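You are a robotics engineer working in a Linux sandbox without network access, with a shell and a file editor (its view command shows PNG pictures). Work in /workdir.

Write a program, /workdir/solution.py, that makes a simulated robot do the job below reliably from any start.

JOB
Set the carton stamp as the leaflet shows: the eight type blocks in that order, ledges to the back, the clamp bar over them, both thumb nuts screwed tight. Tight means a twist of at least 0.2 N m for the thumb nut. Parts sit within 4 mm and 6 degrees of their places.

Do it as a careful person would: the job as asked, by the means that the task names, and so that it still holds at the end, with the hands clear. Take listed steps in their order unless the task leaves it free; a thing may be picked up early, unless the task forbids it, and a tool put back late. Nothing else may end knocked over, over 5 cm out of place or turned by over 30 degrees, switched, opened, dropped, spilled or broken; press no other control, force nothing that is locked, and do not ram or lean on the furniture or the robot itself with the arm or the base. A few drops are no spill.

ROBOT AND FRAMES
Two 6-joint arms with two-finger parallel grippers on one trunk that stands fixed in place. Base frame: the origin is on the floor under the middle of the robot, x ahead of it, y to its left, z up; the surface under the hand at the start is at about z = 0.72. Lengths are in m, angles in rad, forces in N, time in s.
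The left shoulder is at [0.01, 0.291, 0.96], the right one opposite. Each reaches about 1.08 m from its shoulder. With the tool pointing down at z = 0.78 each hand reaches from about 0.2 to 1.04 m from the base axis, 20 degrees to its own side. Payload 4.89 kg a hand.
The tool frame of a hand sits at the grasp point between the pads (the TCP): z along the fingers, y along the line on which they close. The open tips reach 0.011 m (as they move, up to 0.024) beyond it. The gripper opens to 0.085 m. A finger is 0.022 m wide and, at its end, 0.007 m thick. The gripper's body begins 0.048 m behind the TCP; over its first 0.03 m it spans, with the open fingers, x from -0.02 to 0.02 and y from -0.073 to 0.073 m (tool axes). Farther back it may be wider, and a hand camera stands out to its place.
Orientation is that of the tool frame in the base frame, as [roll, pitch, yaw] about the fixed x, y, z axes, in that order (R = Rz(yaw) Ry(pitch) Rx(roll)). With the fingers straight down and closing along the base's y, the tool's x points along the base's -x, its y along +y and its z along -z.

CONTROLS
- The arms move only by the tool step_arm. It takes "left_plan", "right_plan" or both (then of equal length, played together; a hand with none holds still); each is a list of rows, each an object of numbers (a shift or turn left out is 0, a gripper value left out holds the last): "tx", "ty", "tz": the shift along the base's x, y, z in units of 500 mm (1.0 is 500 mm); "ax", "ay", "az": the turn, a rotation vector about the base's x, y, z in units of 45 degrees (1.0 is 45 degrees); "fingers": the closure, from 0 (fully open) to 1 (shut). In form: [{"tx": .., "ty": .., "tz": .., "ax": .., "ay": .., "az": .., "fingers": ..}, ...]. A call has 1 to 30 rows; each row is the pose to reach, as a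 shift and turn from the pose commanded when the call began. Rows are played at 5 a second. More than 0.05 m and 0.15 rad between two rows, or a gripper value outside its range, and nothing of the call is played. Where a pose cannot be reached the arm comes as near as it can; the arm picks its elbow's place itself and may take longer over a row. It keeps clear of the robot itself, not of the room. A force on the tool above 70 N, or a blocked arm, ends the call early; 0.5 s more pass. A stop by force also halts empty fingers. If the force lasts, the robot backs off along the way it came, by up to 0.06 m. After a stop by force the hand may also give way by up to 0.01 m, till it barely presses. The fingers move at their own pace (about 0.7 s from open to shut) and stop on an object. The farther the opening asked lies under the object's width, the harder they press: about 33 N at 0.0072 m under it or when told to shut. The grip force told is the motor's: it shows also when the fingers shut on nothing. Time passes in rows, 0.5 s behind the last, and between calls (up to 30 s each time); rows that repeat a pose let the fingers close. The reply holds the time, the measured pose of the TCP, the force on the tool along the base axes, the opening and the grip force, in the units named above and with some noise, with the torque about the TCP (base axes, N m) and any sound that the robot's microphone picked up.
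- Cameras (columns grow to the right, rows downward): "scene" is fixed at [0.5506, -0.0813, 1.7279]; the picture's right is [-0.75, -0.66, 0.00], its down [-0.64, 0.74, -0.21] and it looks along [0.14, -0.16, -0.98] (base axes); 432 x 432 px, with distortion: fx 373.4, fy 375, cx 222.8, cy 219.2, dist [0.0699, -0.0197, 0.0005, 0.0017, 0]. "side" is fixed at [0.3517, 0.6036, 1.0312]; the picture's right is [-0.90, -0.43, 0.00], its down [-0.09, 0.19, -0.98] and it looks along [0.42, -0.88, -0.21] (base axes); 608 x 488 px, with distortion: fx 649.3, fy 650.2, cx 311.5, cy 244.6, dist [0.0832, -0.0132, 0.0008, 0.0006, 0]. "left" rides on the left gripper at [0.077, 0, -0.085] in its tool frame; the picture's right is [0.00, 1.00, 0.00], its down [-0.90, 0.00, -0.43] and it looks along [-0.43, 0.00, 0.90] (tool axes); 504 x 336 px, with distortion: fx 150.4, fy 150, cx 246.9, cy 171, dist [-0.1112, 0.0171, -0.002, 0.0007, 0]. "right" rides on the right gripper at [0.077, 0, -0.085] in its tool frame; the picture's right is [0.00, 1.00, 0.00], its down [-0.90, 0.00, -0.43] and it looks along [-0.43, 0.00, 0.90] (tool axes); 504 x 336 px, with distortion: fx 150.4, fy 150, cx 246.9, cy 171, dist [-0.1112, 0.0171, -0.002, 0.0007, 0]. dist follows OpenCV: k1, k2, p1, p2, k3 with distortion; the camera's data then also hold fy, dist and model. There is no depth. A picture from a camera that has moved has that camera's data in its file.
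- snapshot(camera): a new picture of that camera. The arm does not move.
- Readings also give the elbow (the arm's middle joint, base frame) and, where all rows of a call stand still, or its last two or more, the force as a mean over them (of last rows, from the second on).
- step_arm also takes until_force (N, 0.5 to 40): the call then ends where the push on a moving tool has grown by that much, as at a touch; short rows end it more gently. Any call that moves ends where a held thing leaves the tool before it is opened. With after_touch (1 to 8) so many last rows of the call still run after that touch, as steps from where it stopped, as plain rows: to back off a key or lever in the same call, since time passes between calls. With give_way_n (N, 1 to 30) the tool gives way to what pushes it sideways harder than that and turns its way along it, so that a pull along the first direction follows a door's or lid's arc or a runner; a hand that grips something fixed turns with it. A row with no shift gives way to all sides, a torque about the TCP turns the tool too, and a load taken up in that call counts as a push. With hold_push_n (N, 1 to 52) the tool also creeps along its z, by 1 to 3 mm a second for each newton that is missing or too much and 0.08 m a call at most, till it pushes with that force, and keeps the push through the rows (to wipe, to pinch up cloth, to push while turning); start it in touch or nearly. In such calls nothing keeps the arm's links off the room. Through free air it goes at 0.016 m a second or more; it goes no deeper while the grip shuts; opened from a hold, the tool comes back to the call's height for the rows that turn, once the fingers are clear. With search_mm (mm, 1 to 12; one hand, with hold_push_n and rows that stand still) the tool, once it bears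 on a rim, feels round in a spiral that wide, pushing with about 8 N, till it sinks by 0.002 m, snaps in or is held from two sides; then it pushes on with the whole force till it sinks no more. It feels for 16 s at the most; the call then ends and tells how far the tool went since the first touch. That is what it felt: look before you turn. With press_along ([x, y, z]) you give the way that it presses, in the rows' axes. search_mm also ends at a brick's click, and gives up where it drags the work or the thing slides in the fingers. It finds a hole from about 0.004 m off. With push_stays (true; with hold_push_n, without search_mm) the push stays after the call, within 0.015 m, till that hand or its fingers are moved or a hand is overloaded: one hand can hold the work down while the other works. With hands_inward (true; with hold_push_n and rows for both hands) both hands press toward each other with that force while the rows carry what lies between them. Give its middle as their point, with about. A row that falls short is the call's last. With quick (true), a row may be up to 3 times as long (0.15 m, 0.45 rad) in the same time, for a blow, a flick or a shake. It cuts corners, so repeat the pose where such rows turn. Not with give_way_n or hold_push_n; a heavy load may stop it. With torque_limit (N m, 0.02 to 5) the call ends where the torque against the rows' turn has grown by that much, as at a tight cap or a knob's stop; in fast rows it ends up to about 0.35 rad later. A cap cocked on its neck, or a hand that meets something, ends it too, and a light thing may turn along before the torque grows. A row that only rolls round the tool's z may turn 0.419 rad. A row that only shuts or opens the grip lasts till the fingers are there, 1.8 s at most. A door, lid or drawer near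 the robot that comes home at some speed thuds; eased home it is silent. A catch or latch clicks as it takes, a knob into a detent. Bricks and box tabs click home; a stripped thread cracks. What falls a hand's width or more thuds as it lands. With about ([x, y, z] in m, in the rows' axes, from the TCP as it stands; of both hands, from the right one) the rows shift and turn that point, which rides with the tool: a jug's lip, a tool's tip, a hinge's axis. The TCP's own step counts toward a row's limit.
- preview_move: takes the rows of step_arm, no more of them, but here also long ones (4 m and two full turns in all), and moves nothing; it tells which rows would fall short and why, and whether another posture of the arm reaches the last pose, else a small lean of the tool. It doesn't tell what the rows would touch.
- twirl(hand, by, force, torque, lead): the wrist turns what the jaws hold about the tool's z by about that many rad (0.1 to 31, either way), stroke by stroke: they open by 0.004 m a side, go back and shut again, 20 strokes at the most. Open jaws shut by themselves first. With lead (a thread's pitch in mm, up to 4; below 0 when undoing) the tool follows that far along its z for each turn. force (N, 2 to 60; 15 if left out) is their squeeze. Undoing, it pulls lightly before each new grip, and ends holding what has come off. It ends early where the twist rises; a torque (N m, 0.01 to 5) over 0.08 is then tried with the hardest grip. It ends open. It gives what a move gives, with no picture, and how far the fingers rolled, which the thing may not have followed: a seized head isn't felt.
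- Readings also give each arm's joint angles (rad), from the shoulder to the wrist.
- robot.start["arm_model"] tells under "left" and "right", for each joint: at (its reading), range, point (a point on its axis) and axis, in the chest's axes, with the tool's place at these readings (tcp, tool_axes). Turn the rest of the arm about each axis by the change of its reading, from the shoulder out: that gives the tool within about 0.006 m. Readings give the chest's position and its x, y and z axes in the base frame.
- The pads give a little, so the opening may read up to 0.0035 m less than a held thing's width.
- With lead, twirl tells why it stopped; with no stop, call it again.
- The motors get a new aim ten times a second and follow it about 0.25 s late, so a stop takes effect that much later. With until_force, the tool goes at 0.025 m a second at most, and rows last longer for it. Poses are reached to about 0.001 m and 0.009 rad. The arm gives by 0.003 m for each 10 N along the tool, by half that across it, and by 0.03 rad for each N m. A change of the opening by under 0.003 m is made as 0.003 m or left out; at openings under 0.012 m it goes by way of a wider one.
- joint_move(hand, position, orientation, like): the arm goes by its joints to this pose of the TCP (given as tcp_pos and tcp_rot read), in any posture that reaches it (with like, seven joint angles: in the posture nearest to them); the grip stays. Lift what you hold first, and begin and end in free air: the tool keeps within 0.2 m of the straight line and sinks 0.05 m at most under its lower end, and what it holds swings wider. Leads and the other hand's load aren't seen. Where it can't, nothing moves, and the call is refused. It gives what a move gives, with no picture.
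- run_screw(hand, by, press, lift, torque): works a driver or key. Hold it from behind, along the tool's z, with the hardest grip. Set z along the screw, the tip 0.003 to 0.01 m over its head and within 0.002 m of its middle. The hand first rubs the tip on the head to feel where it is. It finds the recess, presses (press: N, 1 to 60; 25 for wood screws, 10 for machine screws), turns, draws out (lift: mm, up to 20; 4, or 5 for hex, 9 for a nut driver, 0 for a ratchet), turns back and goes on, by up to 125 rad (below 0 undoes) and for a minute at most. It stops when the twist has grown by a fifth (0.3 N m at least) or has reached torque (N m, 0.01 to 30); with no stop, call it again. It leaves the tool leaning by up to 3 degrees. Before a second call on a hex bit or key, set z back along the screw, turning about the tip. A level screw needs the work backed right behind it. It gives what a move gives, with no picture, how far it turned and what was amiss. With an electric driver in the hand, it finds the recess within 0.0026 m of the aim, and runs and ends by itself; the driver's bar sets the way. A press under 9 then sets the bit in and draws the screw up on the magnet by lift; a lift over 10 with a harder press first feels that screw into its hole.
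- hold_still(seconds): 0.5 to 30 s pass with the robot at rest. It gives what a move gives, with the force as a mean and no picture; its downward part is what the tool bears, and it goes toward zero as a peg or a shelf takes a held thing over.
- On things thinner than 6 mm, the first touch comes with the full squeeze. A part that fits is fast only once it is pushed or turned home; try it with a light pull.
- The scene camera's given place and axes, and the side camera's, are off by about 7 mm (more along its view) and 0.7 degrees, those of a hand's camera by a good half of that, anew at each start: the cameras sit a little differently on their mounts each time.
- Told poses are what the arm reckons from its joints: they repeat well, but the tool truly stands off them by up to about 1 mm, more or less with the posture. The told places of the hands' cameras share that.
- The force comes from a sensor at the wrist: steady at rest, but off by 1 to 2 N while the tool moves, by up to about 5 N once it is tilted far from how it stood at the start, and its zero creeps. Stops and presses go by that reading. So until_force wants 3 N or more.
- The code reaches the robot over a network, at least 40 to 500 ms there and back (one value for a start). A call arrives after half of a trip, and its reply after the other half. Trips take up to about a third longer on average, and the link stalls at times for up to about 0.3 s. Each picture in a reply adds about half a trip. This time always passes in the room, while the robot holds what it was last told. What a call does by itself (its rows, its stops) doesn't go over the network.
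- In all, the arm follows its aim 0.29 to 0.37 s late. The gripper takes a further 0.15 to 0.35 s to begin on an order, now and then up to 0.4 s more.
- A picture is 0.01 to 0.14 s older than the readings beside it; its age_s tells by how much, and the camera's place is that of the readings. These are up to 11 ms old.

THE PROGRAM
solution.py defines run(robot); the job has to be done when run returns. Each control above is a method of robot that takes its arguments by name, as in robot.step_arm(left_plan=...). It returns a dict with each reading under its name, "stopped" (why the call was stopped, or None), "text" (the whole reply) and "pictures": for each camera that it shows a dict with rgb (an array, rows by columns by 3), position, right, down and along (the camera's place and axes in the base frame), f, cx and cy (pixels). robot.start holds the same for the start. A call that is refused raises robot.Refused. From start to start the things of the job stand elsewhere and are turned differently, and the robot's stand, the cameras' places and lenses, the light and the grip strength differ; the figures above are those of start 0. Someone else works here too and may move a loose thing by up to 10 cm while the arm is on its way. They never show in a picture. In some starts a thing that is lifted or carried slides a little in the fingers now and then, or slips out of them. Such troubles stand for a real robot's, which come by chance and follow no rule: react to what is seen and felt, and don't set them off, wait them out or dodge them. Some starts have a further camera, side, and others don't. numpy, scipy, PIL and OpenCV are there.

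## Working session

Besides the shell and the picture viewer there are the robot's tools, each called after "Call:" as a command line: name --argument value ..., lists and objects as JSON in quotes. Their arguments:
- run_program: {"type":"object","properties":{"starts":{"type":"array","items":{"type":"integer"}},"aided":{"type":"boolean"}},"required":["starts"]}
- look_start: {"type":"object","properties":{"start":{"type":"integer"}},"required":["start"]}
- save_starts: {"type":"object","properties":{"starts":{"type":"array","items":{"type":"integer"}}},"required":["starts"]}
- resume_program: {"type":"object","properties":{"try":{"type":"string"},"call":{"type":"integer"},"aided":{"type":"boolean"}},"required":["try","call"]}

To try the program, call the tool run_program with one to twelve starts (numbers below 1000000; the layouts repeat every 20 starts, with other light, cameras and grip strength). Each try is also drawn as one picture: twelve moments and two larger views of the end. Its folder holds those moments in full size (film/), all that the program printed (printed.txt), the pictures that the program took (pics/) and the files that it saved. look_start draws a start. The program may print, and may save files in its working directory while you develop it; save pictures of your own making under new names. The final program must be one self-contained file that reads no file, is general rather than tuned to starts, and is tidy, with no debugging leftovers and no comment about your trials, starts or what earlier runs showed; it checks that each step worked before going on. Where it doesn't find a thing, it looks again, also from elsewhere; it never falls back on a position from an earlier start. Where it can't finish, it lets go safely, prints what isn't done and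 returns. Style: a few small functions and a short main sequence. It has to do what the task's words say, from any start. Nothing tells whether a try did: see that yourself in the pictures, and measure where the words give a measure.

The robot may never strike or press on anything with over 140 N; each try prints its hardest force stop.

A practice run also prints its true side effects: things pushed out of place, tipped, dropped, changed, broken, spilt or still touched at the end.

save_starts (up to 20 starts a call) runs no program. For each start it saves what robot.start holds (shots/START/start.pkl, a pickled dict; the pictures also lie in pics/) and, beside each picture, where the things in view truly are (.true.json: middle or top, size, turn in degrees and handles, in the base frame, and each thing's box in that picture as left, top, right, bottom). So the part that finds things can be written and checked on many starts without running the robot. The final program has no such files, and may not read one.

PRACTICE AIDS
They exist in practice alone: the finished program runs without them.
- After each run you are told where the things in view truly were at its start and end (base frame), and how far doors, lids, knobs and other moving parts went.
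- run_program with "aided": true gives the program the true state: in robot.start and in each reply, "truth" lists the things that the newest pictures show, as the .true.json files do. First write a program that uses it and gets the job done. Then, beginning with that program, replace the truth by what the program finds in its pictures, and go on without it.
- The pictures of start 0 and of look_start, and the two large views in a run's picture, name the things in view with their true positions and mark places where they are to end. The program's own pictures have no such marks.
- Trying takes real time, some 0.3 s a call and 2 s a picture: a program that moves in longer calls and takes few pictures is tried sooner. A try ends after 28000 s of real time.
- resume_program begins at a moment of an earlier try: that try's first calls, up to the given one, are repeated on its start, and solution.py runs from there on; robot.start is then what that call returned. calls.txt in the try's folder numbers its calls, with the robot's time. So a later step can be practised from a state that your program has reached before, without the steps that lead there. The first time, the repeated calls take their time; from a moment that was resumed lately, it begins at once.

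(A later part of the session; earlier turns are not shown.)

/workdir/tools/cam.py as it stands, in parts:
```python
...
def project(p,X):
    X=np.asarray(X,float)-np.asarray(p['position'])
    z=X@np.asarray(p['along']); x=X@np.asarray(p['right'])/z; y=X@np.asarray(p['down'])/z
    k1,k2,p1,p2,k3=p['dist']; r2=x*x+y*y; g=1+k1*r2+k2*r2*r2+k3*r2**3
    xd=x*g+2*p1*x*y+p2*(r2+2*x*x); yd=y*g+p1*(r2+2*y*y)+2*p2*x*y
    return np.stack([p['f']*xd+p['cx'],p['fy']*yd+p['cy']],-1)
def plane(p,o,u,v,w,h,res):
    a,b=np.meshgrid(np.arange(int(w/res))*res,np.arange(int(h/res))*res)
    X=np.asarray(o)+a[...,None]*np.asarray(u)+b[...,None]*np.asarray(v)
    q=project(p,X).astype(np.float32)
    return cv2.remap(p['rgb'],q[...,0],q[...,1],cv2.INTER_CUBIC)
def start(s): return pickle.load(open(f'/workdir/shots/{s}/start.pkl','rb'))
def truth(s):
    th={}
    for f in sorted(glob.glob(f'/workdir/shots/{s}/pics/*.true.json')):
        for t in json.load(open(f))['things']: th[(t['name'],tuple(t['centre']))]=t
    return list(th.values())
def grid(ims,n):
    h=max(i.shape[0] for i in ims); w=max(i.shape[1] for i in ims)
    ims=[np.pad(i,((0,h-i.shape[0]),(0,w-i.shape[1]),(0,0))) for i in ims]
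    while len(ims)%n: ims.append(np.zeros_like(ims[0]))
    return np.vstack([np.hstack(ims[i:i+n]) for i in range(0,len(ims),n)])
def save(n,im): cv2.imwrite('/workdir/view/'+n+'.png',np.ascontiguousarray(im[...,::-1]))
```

View /workdir/view/a.png

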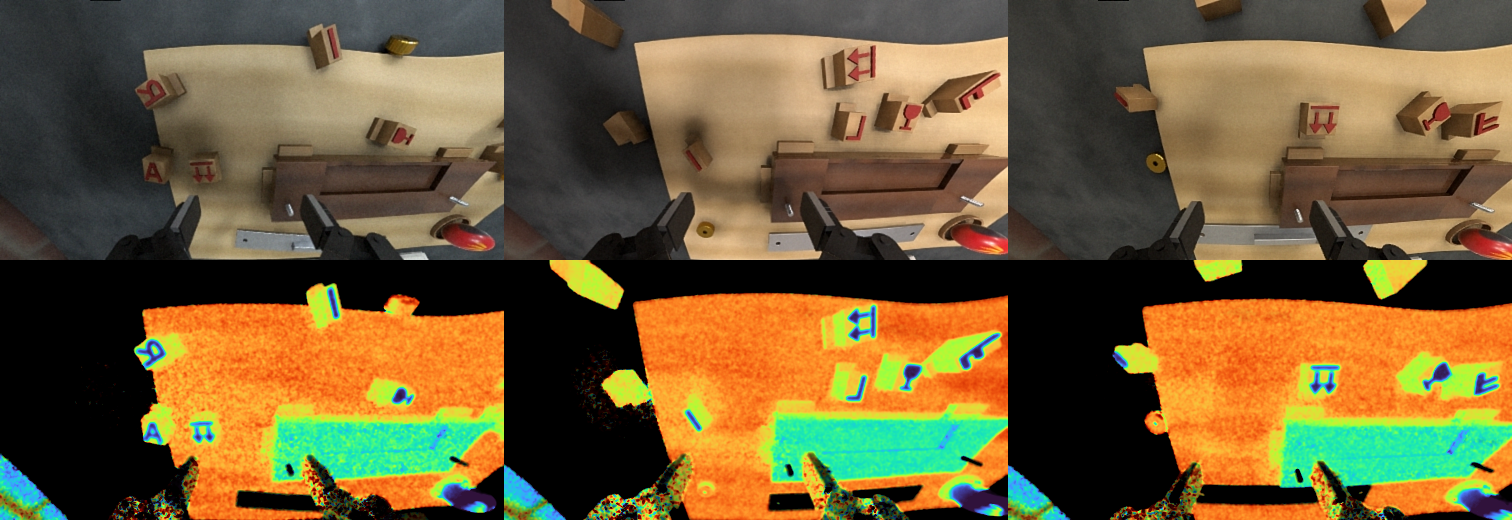

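```bash
cd /workdir
cat > /tmp/a.py <<'E'
import sys; sys.path.insert(0,'tools')
from cam import *
P=pickle.load(open('runs/009_start0/cal.pkl','rb'))
acc=0;ws=0
a,b=np.meshgrid(np.arange(-.3,.3,.0005),np.arange(.2,-.08,-.0005))
for p in P:
    if p['tag'] not in('survey','stamp'): continue
    X=np.stack([p['S'][0]+b,p['S'][1]-a,0*a+p['S'][2]+.01],-1); u=project(p,X).astype(np.float32); d=X-p['position']
    w=(u[...,1]<190)*(u[...,1]>3)*(abs(u[...,0]-250)<245)*(d@p['along']>.05)*np.exp(-np.hypot(d[...,0],d[...,1])/.008)
    acc=acc+cv2.remap(p['rgb'],u[...,0],u[...,1],cv2.INTER_CUBIC)*w[...,None]; ws=ws+w[...,None]
im=(acc/(ws+1e-30)).astype(np.uint8); im[::100,::4]=255; im[::4,::100]=255
p=[p for p in P if p['tag']=='first'][0]
im2=plane(p,[p['S'][0]+.5,p['S'][1]+1,.72],[0,-1,0],[-1,0,0],2.001,1.0,2/600); im2[::30,::3]=255; im2[::3,::30]=255
d=start(3); im3=plane(d['pictures']['side'],[.775+.5,-.018+1,.72],[0,-1,0],[-1,0,0],2.001,1.0,2/600); im3[::30,::3]=255; im3[::3,::30]=255
save('a',np.vstack([im,np.hstack([im2,im3])]))
print([t for p in P for t in p['truth'] if 'leaflet' in t['name']][:1])
E
rm view/a.png; python /tmp/a.py
```

```text
[{'name': 'carton stamp leaflet', 'centre': [1.065, -0.15, 0.853], 'size': [0.42, 0.193, 0.265], 'yaw': -92.0, 'tilt': 0, 'foot_top_z': [0.72, 0.985]}]
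```

View /workdir/view/a.png

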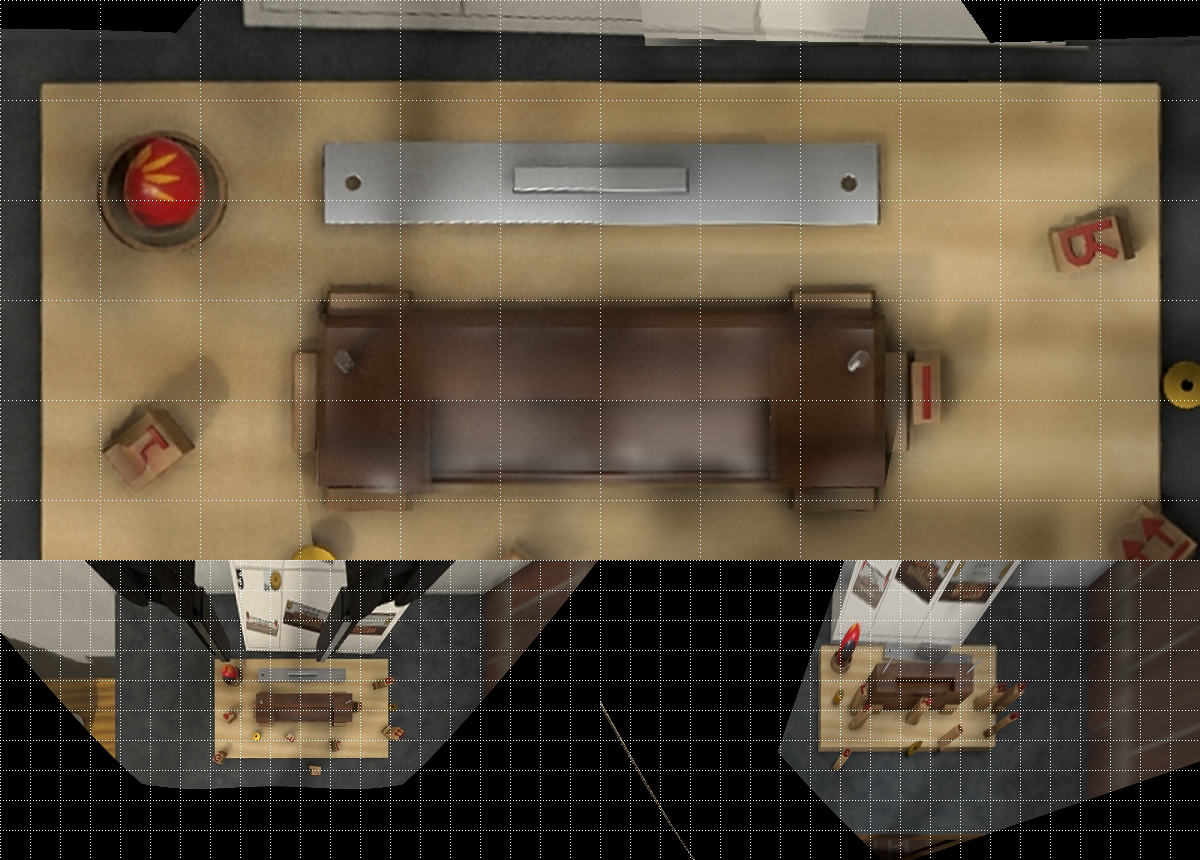

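```bash
cd /workdir && ls -la . tools runs && cat tools/cam.py
```

```text
.:
total 44
drwxr-xr-x  8 agent agent 4096 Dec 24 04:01 .
drwxr-xr-x 22 root  root  4096 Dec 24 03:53 ..
drwxr-xr-x  2 agent agent 4096 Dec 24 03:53 pics
drwxr-xr-x 21 agent agent 4096 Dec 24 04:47 runs
drwxr-xr-x 21 agent agent 4096 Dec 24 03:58 shots
-rw-r--r--  1 agent agent 4081 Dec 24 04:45 solution.py
drwxr-xr-x  3 agent agent 4096 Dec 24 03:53 start0
drwxr-xr-x  2 agent agent 4096 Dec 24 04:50 tools
drwxr-xr-x  2 agent agent 4096 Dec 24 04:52 view

runs:
total 84
drwxr-xr-x 21 agent agent 4096 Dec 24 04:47 .
drwxr-xr-x  8 agent agent 4096 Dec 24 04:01 ..
drwxr-xr-x  3 agent agent 4096 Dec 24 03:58 002_start1
drwxr-xr-x  4 agent agent 4096 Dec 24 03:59 003_start1
drwxr-xr-x  4 agent agent 4096 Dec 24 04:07 004_start1
drwxr-xr-x  4 agent agent 4096 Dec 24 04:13 005_start1
drwxr-xr-x  4 agent agent 4096 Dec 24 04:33 006_start1
drwxr-xr-x  4 agent agent 4096 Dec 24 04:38 007_start1
drwxr-xr-x  4 agent agent 4096 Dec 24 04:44 008_start1
drwxr-xr-x  4 agent agent 4096 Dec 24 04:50 009_start0
drwxr-xr-x  4 agent agent 4096 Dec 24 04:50 009_start10
drwxr-xr-x  4 agent agent 4096 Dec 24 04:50 009_start11
drwxr-xr-x  4 agent agent 4096 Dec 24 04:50 009_start14
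drwxr-xr-x  4 agent agent 4096 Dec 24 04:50 009_start15
drwxr-xr-x  4 agent agent 4096 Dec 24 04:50 009_start17
drwxr-xr-x  4 agent agent 4096 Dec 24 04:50 009_start18
drwxr-xr-x  4 agent agent 4096 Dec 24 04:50 009_start2
drwxr-xr-x  4 agent agent 4096 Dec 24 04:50 009_start3
drwxr-xr-x  4 agent agent 4096 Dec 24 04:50 009_start5
drwxr-xr-x  4 agent agent 4096 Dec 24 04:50 009_start7
drwxr-xr-x  4 agent agent 4096 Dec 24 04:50 009_start9

tools:
total 44
drwxr-xr-x 2 agent agent 4096 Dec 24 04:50 .
drwxr-xr-x 8 agent agent 4096 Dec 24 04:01 ..
-rw-r--r-- 1 agent agent 2246 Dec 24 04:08 cal1.pkl
-rw-r--r-- 1 agent agent 1132 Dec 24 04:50 cal9.py
-rw-r--r-- 1 agent agent 1344 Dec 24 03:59 cam.py
-rw-r--r-- 1 agent agent 1631 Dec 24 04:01 dev0.py
-rw-r--r-- 1 agent agent  369 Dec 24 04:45 dev1.py
-rw-r--r-- 1 agent agent 5076 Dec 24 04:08 fit0.py
-rw-r--r-- 1 agent agent 3556 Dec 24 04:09 poses1.pkl
-rw-r--r-- 1 agent agent  791 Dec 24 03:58 summ.py
import numpy as np, cv2, pickle, json, glob
def project(p,X):
    X=np.asarray(X,float)-np.asarray(p['position'])
    z=X@np.asarray(p['along']); x=X@np.asarray(p['right'])/z; y=X@np.asarray(p['down'])/z
    k1,k2,p1,p2,k3=p['dist']; r2=x*x+y*y; g=1+k1*r2+k2*r2*r2+k3*r2**3
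    xd=x*g+2*p1*x*y+p2*(r2+2*x*x); yd=y*g+p1*(r2+2*y*y)+2*p2*x*y
    return np.stack([p['f']*xd+p['cx'],p['fy']*yd+p['cy']],-1)
def plane(p,o,u,v,w,h,res):
    a,b=np.meshgrid(np.arange(int(w/res))*res,np.arange(int(h/res))*res)
    X=np.asarray(o)+a[...,None]*np.asarray(u)+b[...,None]*np.asarray(v)
    q=project(p,X).astype(np.float32)
    return cv2.remap(p['rgb'],q[...,0],q[...,1],cv2.INTER_CUBIC)
def start(s): return pickle.load(open(f'/workdir/shots/{s}/start.pkl','rb'))
def truth(s):
    th={}
    for f in sorted(glob.glob(f'/workdir/shots/{s}/pics/*.true.json')):
        for t in json.load(open(f))['things']: th[(t['name'],tuple(t['centre']))]=t
    return list(th.values())
def grid(ims,n):
    h=max(i.shape[0] for i in ims); w=max(i.shape[1] for i in ims)
    ims=[np.pad(i,((0,h-i.shape[0]),(0,w-i.shape[1]),(0,0))) for i in ims]
    while len(ims)%n: ims.append(np.zeros_like(ims[0]))
    return np.vstack([np.hstack(ims[i:i+n]) for i in range(0,len(ims),n)])
def save(n,im): cv2.imwrite('/workdir/view/'+n+'.png',np.ascontiguousarray(im[...,::-1]))
```

```bash
cd /workdir && cat tools/dev0.py tools/dev1.py tools/fit0.py tools/cal9.py; cat solution.py | tail -80
```

```text
import numpy as np, pickle, time
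from scipy.spatial.transform import Rotation as Rot
DOWN=np.array([[-1,0,0],[0,1,0],[0,0,-1.]])
Rx=lambda a:Rot.from_euler('x',a,degrees=True).as_matrix()
Ry=lambda a:Rot.from_euler('y',a,degrees=True).as_matrix()
Rz=lambda a:Rot.from_euler('z',a,degrees=True).as_matrix()
CAM=np.array([0.077,0,-0.085])
class Dev:
    def __init__(s,robot): s.robot=robot; s.r=robot.start; s.pics=[]; s.truth=list(robot.start.get('truth',[]))
    def pose(s,hand): return np.array(s.r[hand+'_tcp_pos']),Rot.from_euler('xyz',s.r[hand+'_tcp_rot']).as_matrix()
    def go(s,hand,p,R,f=None,rest=2,step=0.04,**kw):
        p0,R0=s.pose(hand)
        d=np.array(p)-p0; w=Rot.from_matrix(R@R0.T).as_rotvec()
        n=int(max(np.linalg.norm(d)/step,np.linalg.norm(w)/0.13))+1
        rows=[dict(zip(('tx','ty','tz','ax','ay','az'),map(float,np.r_[d/0.5,w/(np.pi/4)]*min(1,(i+1)/n)))) for i in range(n+rest)]
        if f is not None:
            for q in rows: q['fingers']=f
        s.r=s.robot.step_arm(**{hand+'_plan':rows},**kw)
        if s.r['stopped']: print('STOP',s.r['stopped'])
        return s.r
    def snap(s,c,tag=''):
        r=s.robot.snapshot(camera=c); p=dict(r['pictures'][c]); p['rgb']=np.array(p['rgb']); p['tag']=tag; p['cam']=c
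        p['truth']=r.get('truth'); p['read']={k:v for k,v in s.r.items() if k not in('pictures','text','truth')}; s.pics.append(p); return p
    def view(s,hand,c,R,tag=''):
        s.go(hand,np.array(c)-R@CAM,R); return s.snap(hand,tag)
    def dump(s): pickle.dump(s.pics,open('pics.pkl','wb'))
    def find(s,name): return [t for t in s.truth if name in t['name']]
def wrist(sg,p,R):
    W=p-0.242*R[:,2]-[0.06,0.42*sg,0.96]; a=np.arctan2(W[1],W[0])+sg*np.arcsin(0.134/np.hypot(*W[:2]))
    n=np.array([-np.sin(a),np.cos(a),0]); e=np.cross(R[:,2],n); e/=np.linalg.norm(e)
    return np.linalg.norm(W-0.1*e+sg*0.134*n),np.arctan2(R[:,1]@e,-R[:,0]@e)
def ok(sg,c,R):
    d,q=wrist(sg,np.array(c)-R@CAM,R); return d<0.808 and abs(q)<2.9
import sys; sys.path.insert(0,'/workdir/tools')
from cam import *
from scipy.optimize import least_squares
from scipy.spatial.transform import Rotation as Rot
def fixcam(p,m):
    R=np.stack([p['right'],p['down'],p['along']],1); u,_,vt=np.linalg.svd(R); R=u@vt
    q=dict(p); q['position']=p['position']+R@m[:3]; R=R@Rot.from_rotvec(m[3:6]).as_matrix()
    q['right'],q['down'],q['along']=R.T
    if len(m)>6:
        q['f']=p['f']*(1+m[6]); q['fy']=p['fy']*(1+m[7]); q['cx']=p['cx']+m[8]*150; q['cy']=p['cy']+m[9]*150; q['dist']=p['dist']+np.r_[m[10:12],0,0,0]
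    return q
def seg(a,b,n):
    a,b=np.array(a,float),np.array(b,float); s=(np.arange(n)+1)/(n+1)
    return a+s[:,None]*(b-a),np.tile((b-a)/np.linalg.norm(b-a),(n,1))
def rect(x0,x1,y0,y1,z,nx,ny):
    return [seg([x0,y0,z],[x1,y0,z],nx),seg([x1,y0,z],[x1,y1,z],ny),seg([x1,y1,z],[x0,y1,z],nx),seg([x0,y1,z],[x0,y0,z],ny)]
def circ(x,y,z,r,n):
    a=np.arange(n)*2*np.pi/n; return [(np.stack([x+r*np.cos(a),y+r*np.sin(a),z+0*a],1),np.stack([-np.sin(a),np.cos(a),0*a],1))]
def search(q,X,T,rng):
    u=project(q,X); t=project(q,X+T*1e-4)-u; t/=np.linalg.norm(t,axis=1)[:,None]+1e-12; n=np.stack([t[:,1],-t[:,0]],1)
    s=np.arange(-rng-1,rng+1.01,0.25)
    prof=0
    for k in(-1,0,1):
        g=(u[:,None]+n[:,None]*s[None,:,None]+k*t[:,None]).astype(np.float32)
        prof=prof+cv2.remap(q['img'],g[...,0],g[...,1],cv2.INTER_CUBIC)/3
    d=np.linalg.norm(prof[:,6:]-prof[:,:-6],axis=2); s=s[3:-3]
    i=np.clip((d*np.exp(-0.5*(s/rng)**2)).argmax(1),1,len(s)-2); r=np.arange(len(i))
    for _ in range(3): i=np.clip(i+(d[r,i+1]>d[r,i])*1-(d[r,i-1]>d[r,i])*1,1,len(s)-2)
    a,b,c=d[r,i-1],d[r,i],d[r,i+1]; off=s[i]+0.25*np.clip(0.5*(a-c)/(a-2*b+c-1e-9),-1,1)
    V=X-q['position']; V/=np.linalg.norm(V,axis=1)[:,None]
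    ok=(V@q['along']>0.45)&(u[:,0]>8)&(u[:,0]<496)&(u[:,1]>8)&(u[:,1]<190+np.maximum(0,abs(u[:,0]-250)-90)*0.6)&(b>=a)&(b>=c)&(b>5)
    return u+n*off[:,None],n,ok
def solve(P,model,x0,free,rngs=(8,5,3,2,1.5,1.5),intr=False,verbose=True):
    x=dict(x0)
    for p in P: p['img']=p['rgb'].astype(np.float32)
    mount=lambda x,c:np.array([x[c+str(i)] for i in range(12 if intr else 6)])
    for rng in rngs:
        obs=[]
        X,T,G,vis=model(x)
        for p in P:
            q=fixcam(p,mount(x,p['cam'])); u,n,ok=search(q,X,T,rng); ok&=vis(q['position'],rng); obs.append((u[ok],n[ok],ok))
        def res(v):
            y=dict(x); y.update(zip(free,v)); X=model(y)[0]
            return np.concatenate([((project(fixcam(p,mount(y,p['cam'])),X[ok])-u)*n).sum(1) for p,(u,n,ok) in zip(P,obs)])
        r=least_squares(res,[x[k] for k in free],loss='cauchy',f_scale=max(0.25,rng/6),x_scale=1e-3,max_nfev=12)
        x.update(zip(free,r.x))
    if verbose:
        g=np.concatenate([G[o[2]] for o in obs]); print('resid',{k:(int((g==k).sum()),round(float(np.median(abs(r.fun[g==k]))),2)) for k in map(str,np.unique(g))})
        print({k:round(float(x[k])*1000,2) for k in free})
    return x
def pack(groups,x,pre):
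    X=np.vstack([e[0] for k,g in groups for e in g]); T=np.vstack([e[1] for k,g in groups for e in g]); G=np.concatenate([[k]*len(e[0]) for k,g in groups for e in g])
    R=Rot.from_rotvec([0,0,x[pre+'a']]).as_matrix()
    return X@R.T+[x[pre+'x'],x[pre+'y'],0],T@R.T,G
def model(x):
    A=pack([('top',rect(-x['hx'],x['hx'],-x['hy'],x['hy'],x['zt'],10,30)),('pocket',rect(x['p0'],x['p1'],-x['py'],x['py'],x['zt'],6,20)),('floor',rect(x['p0'],x['p1'],-x['py'],x['py'],x['zf'],4,12))],x,'s')
    B=pack([('board',rect(-x['bhx'],x['bhx'],-x['bhy'],x['bhy'],x['zb'],30,50))],x,'b')
    C=pack([('bar',rect(-x['chx'],x['chx'],-x['chy'],x['chy'],x['zc'],5,20)),('fin',rect(x['f0'],x['f1'],-x['fy'],x['fy'],x['zfin'],2,10)),('hole',circ(x['hox'],x['hoy'],x['zc'],x['hr'],12)+circ(x['hox'],-x['hoy'],x['zc'],x['hr'],12))],x,'c')
    X,T,G=[np.concatenate(k) for k in zip(A,B,C)]
    N=np.cross(T,[0,0,1])
    def vis(c,rng):
        v=c-X; v/=np.linalg.norm(v,axis=1)[:,None]; s=(v*N).sum(1)
        ok=np.where(G=='pocket',(s>0)|(s<-0.4),np.where(G=='floor',s<-0.4,np.where(G=='hole',s>-0.1,s<0)))
        return ok&((rng<4)|np.isin(G,['top','board','bar']))
    return X,T,G,vis
X0=dict(sx=.775,sy=-.068,sa=0,hx=.042,hy=.142,zt=.758,p0=-.037,p1=.0,py=.087,zf=.748,bx=.78,by=-.068,ba=0,bhx=.165,bhy=.285,zb=.732,cx=.885,cy=-.068,ca=0,chx=.021,chy=.139,zc=.735,f0=-.004,f1=.004,fy=.045,zfin=.749,hox=0,hoy=.125,hr=.003)
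GEO=list(X0)
for c in('left','right'): X0.update({c+str(i):0. for i in range(12)})
if __name__=='__main__':
    P=pickle.load(open('runs/004_start1/pics.pkl','rb'))
    print([t for t in truth(3) if 'board' in t['name']])
    out={}
    for c in('left','right'):
        Q=[p for p in P if p['cam']==c and p['tag']=='stamp']
        x=solve(Q,model,X0,['sx','sy','zt','bx','by','bhx','bhy']+[c+str(i) for i in range(6)],rngs=(10,8,5))
        x=solve(Q,model,x,GEO+[c+str(i) for i in range(6)],rngs=(3,3,2,1.5,1.5)); out[c]=x
        solve(Q,model,x,GEO+[c+str(i) for i in range(12)],rngs=(1.5,1.5),intr=True)
    pickle.dump(out,open('tools/cal1.pkl','wb'))
import sys; sys.path.insert(0,'tools')
from fit0 import *
G=dict(X0,zt=.759,p0=-.0367,p1=.0004,py=.0872,zf=.752,bhx=.16,bhy=.28)
def model2(x):
    x=dict(x); x['zt']=x['zb']+.027
    X,T,g,vis=model(x); return X,T,g,lambda c,r:vis(c,r)&np.isin(g,['top','board'])
for s in [0,2,3,5,7,9,10,11,14,15,17,18]:
    P=pickle.load(open(f'runs/009_start{s}/pics.pkl','rb'))
    S=[t for p in P for t in p['truth'] if t['name']=='stamp block'][0]['centre']
    out=[]
    for c in('left','right'):
        Q=[p for p in P if p['cam']==c and p['tag']=='stamp']
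        x=solve(Q,model2,dict(G,sx=S[0],sy=S[1],bx=S[0]+.005,by=S[1]),['sx','sy','sa','bx','by','ba','zb']+[c+str(i) for i in range(6)],rngs=(10,8,5,3,2,1.5),verbose=False)
        m=np.array([x[c+str(i)] for i in range(6)])
        print(s,c,(np.array([x['sx']-S[0],x['sy']-S[1],x['zb']-.732,x['sa']])*1e3).round(1),(m*1e3).round(1))
        for p in P:
            if p['cam']==c: q=fixcam(p,m); q.pop('img',0); q['S']=np.array([x['sx'],x['sy'],x['zb']]); q['off']=q['S']-[S[0],S[1],.732]; q['mount']=m; out.append(q)
    pickle.dump(out,open(f'runs/009_start{s}/cal.pkl','wb'))
import numpy as np, pickle, time
from scipy.spatial.transform import Rotation as Rot
DOWN=np.array([[-1,0,0],[0,1,0],[0,0,-1.]])
Rx=lambda a:Rot.from_euler('x',a,degrees=True).as_matrix()
Ry=lambda a:Rot.from_euler('y',a,degrees=True).as_matrix()
Rz=lambda a:Rot.from_euler('z',a,degrees=True).as_matrix()
CAM=np.array([0.077,0,-0.085])
class Dev:
    def __init__(s,robot): s.robot=robot; s.r=robot.start; s.pics=[]; s.truth=list(robot.start.get('truth',[]))
    def pose(s,hand): return np.array(s.r[hand+'_tcp_pos']),Rot.from_euler('xyz',s.r[hand+'_tcp_rot']).as_matrix()
    def go(s,hand,p,R,f=None,rest=2,step=0.04,**kw):
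        p0,R0=s.pose(hand)
        d=np.array(p)-p0; w=Rot.from_matrix(R@R0.T).as_rotvec()
        n=int(max(np.linalg.norm(d)/step,np.linalg.norm(w)/0.13))+1
        rows=[dict(zip(('tx','ty','tz','ax','ay','az'),map(float,np.r_[d/0.5,w/(np.pi/4)]*min(1,(i+1)/n)))) for i in range(n+rest)]
        if f is not None:
            for q in rows: q['fingers']=f
        s.r=s.robot.step_arm(**{hand+'_plan':rows},**kw)
        if s.r['stopped']: print('STOP',s.r['stopped'])
        return s.r
    def snap(s,c,tag=''):
        r=s.robot.snapshot(camera=c); p=dict(r['pictures'][c]); p['rgb']=np.array(p['rgb']); p['tag']=tag; p['cam']=c
        p['truth']=r.get('truth'); p['read']={k:v for k,v in s.r.items() if k not in('pictures','text','truth')}; s.pics.append(p); return p
    def view(s,hand,c,R,tag=''):
        s.go(hand,np.array(c)-R@CAM,R); return s.snap(hand,tag)
    def dump(s): pickle.dump(s.pics,open('pics.pkl','wb'))
    def find(s,name): return [t for t in s.truth if name in t['name']]
def wrist(sg,p,R):
    W=p-0.242*R[:,2]-[0.06,0.42*sg,0.96]; a=np.arctan2(W[1],W[0])+sg*np.arcsin(0.134/np.hypot(*W[:2]))
    n=np.array([-np.sin(a),np.cos(a),0]); e=np.cross(R[:,2],n); e/=np.linalg.norm(e)
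    return np.linalg.norm(W-0.1*e+sg*0.134*n),np.arctan2(R[:,1]@e,-R[:,0]@e)
def ok(sg,c,R):
    d,q=wrist(sg,np.array(c)-R@CAM,R); return d<0.808 and abs(q)<2.9
def run(robot):
    D=Dev(robot)
    D.go('right',[0.45,-0.42,1.0],DOWN); D.view('left',[0.7,-0.03,1.05],DOWN,'first'); D.truth=D.pics[-1]['truth']
    S=np.array(D.find('stamp block')[0]['centre']) if D.find('stamp block') else np.array(D.find('work board')[0]['centre'])-[.005,0,0]; S[2]=0
    for hand,sg in(('left',1),('right',-1)):
        def view(c,R,tag):
            p0,R0=D.pose(hand); q0=wrist(sg,p0,R0)[1]; q1=wrist(sg,np.array(c)-R@CAM,R)[1]
            if abs(q0-q1)>2.6: D.go(hand,p0+[0,0,0.0],DOWN,rest=0)
            D.view(hand,c,R,tag)
        for yaw,dx,dy,z,tl in[(0,-0.06,0,1.0,0),(0,-0.05,0.05,0.89,0),(0,-0.10,0,0.89,-25),(-80,-0.01,0.10,0.89,0),(-80,-0.04,0.14,0.89,-25),(100,0,-0.03,0.89,0),(100,0,0.06,0.92,20)]:
            R=Rz(yaw*sg)@Ry(tl)@DOWN; c=S+[dx,dy*sg,z]
            while not ok(sg,c,R): c=c+[-0.01,0.005*sg,0]
            view(c,R,'stamp')
        for i,x in enumerate((0.08,0,-0.1,-0.2)):
            for y in (0.05,0.17,0.29)[::(-1)**i]:
                c=S+[x,y*sg,0.90]
                for yaw in(0,50,100):
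                    if ok(sg,c,Rz(yaw*sg)@DOWN): view(c,Rz(yaw*sg)@DOWN,'survey'); break
        for t in D.find('type block')+D.find('nut'):
            c=np.array(t['centre'])
            if (c[1]>S[1])!=(sg>0) or (t['tilt']==0 and 'letter i' not in t['name']): continue
            for yaw in(110,0,-110):
                R=Rz(yaw)@DOWN; cc=[*(c-Rz(yaw)[:,0]*0.07)[:2],0.88]
                if ok(sg,cc,R): view(cc,R,t['name'])
        D.go(hand,[0.7,0.1*sg,0.9],DOWN)
        if robot.start['left_tcp_pos'][0]==0.5536:
            log=[]
            for k in [1]*10+[-1]*10:
                r=robot.step_arm(**{hand+'_plan':[dict(az=k*0.002/(np.pi/4))]*2}); log.append(r[hand+'_joint angles'][6])
            print(log); log=[]
            for k in [1]*8+[-1]*8:
                r=robot.step_arm(**{hand+'_plan':[dict(tx=k*0.0003/0.5)]*2}); log.append((np.array(r[hand+'_tcp_pos'])*1e4-[7000,1000*sg,9000]).round().astype(int).tolist())
            print(log); D.r=r
        D.go(hand,[0.45,0.42*sg,1.0],DOWN)
    D.dump()
```

View /workdir/start0/pics/000_scene.png

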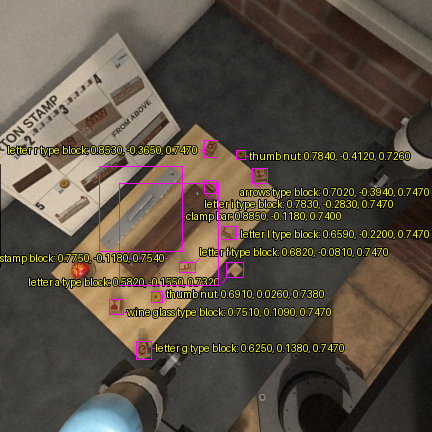

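```bash
cd /workdir && python -c "
import sys; sys.path.insert(0,'tools')
from cam import *
s=start(0); print(s.keys()); print(s['arm_model']); p=s['pictures']['left']; print({k:v for k,v in p.items() if k!='rgb'})
print(truth(0)[:3])
P=pickle.load(open('runs/009_start11/cal.pkl','rb'))
print(len(P),[(p['cam'][0],p['tag'][:22]) for p in P])
ims=[p['rgb'] for p in P if p['tag']=='survey'][:9]
save('a',grid(ims,3))
"
```

```text
dict_keys(['stopped', 'text', 't', 'left_tcp_pos', 'left_tcp_rot', 'left_wrist_force', 'left_wrist_torque', 'left_gripper_width', 'left_grasp_force', 'left_joint angles', 'left_elbow', 'right_tcp_pos', 'right_tcp_rot', 'right_wrist_force', 'right_wrist_torque', 'right_gripper_width', 'right_grasp_force', 'right_joint angles', 'right_elbow', 'chest position', 'chest axes', 'pictures', 'arm_model'])
{'left': {'at': [0.36722, 0.22375, 0.0, 1.52001, 1.74341, 1.57062, 0.36652], 'range': [[-2.96706, 2.96706], [-1.65806, 1.95477], [0.0, 0.0], [0.03491, 2.86234], [-1.15192, 4.76475], [-2.96706, 2.96706], [-3.05433, 3.05433]], 'point': [[0.06, 0.42, 0.0], [0.0105, 0.2912, 0.0], [0.0105, 0.2912, 0.0], [0.1455, 0.3796, 0.4144], [0.5059, 0.241, 0.3469], [0.4603, 0.1225, 0.3469], [0.5536, 0.0866, 0.2469]], 'axis': [[0.0, 0.0, -1.0], [0.359, 0.9333, 0.0], [0.0, 0.0, 0.0], [0.359, 0.9333, 0.0], [-0.359, -0.9333, 0.0], [0.9333, -0.359, -0.0005], [0.0005, 0.0, 1.0]], 'slides': [False, False, False, False, False, False, False], 'tcp': [0.5536, 0.0866, 0.1048], 'tool_axes': [[-1.0, 0.0007, 0.0005], [0.0007, 1.0, 0.0], [-0.0005, 0.0, -1.0]]}, 'right': {'at': [-0.3721, -0.17767, 0.0, 1.99875, 1.82125, 1.57237, -0.37263], 'range': [[-2.96706, 2.96706], [-1.65806, 1.95477], [0.0, 0.0], [0.03491, 2.86234], [-1.15192, 4.76475], [-2.96706, 2.96706], [-3.05433, 3.05433]], 'point':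 [[0.06, -0.42, 0.0], [0.1102, -0.2914, 0.0], [0.1102, -0.2914, 0.0], [-0.0074, -0.3862, 0.4183], [0.3464, -0.5242, 0.3212], [0.3925, -0.4059, 0.3212], [0.4857, -0.4424, 0.2212]], 'axis': [[0.0, 0.0, 1.0], [0.3636, 0.9316, 0.0], [0.0, 0.0, 0.0], [0.3636, 0.9316, 0.0], [-0.3636, -0.9316, 0.0], [-0.9316, 0.3636, -0.0001], [-0.0005, -0.0014, -1.0]], 'slides': [False, False, False, False, False, False, False], 'tcp': [0.4856, -0.4426, 0.0791], 'tool_axes': [[-1.0, -0.0006, 0.0005], [-0.0006, 1.0, -0.0014], [-0.0005, -0.0014, -1.0]]}}
{'position': array([0.4763, 0.0853, 1.1496]), 'right': array([-1.0e-04,  1.0e+00,  1.5e-03]), 'down': array([ 9.030e-01, -6.000e-04,  4.296e-01]), 'along': array([ 0.4296,  0.0014, -0.903 ]), 'f': 150.4, 'cx': 246.9, 'cy': 171.0, 'fy': 150.0, 'dist': array([-0.1112,  0.0171, -0.002 ,  0.0007,  0.    ]), 'model': 'radial', 'age_s': 0.117}
[{'name': 'arrows type block', 'centre': [0.702, -0.394, 0.747], 'size': [0.028, 0.036, 0.03], 'yaw': -41.0, 'tilt': 0, 'foot_top_z': [0.732, 0.761], 'box': [365, 263, 393, 286]}, {'name': 'letter l type block', 'centre': [0.659, -0.22, 0.747], 'size': [0.018, 0.036, 0.03], 'yaw': 107.0, 'tilt': 0, 'foot_top_z': [0.732, 0.761], 'box': [353, 295, 379, 319]}, {'name': 'letter i type block', 'centre': [0.783, -0.283, 0.747], 'size': [0.013, 0.036, 0.03], 'yaw': -89.0, 'tilt': 0, 'foot_top_z': [0.732, 0.761], 'box': [299, 275, 318, 284]}]
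51 [('l', 'first'), ('l', 'stamp'), ('l', 'stamp'), ('l', 'stamp'), ('l', 'stamp'), ('l', 'stamp'), ('l', 'stamp'), ('l', 'stamp'), ('l', 'survey'), ('l', 'survey'), ('l', 'survey'), ('l', 'survey'), ('l', 'survey'), ('l', 'survey'), ('l', 'survey'), ('l', 'survey'), ('l', 'survey'), ('l', 'survey'), ('l', 'survey'), ('l', 'survey'), ('l', 'thumb nut'), ('l', 'thumb nut'), ('l', 'thumb nut'), ('r', 'stamp'), ('r', 'stamp'), ('r', 'stamp'), ('r', 'stamp'), ('r', 'stamp'), ('r', 'stamp'), ('r', 'stamp'), ('r', 'survey'), ('r', 'survey'), ('r', 'survey'), ('r', 'survey'), ('r', 'survey'), ('r', 'survey'), ('r', 'survey'), ('r', 'survey'), ('r', 'survey'), ('r', 'survey'), ('r', 'survey'), ('r', 'survey'), ('r', 'arrows type block'), ('r', 'arrows type block'), ('r', 'arrows type block'), ('r', 'letter i type block'), ('r', 'letter i type block'), ('r', 'letter i type block'), ('r', 'thumb nut'), ('r', 'thumb nut'), ('r', 'thumb nut')]
```

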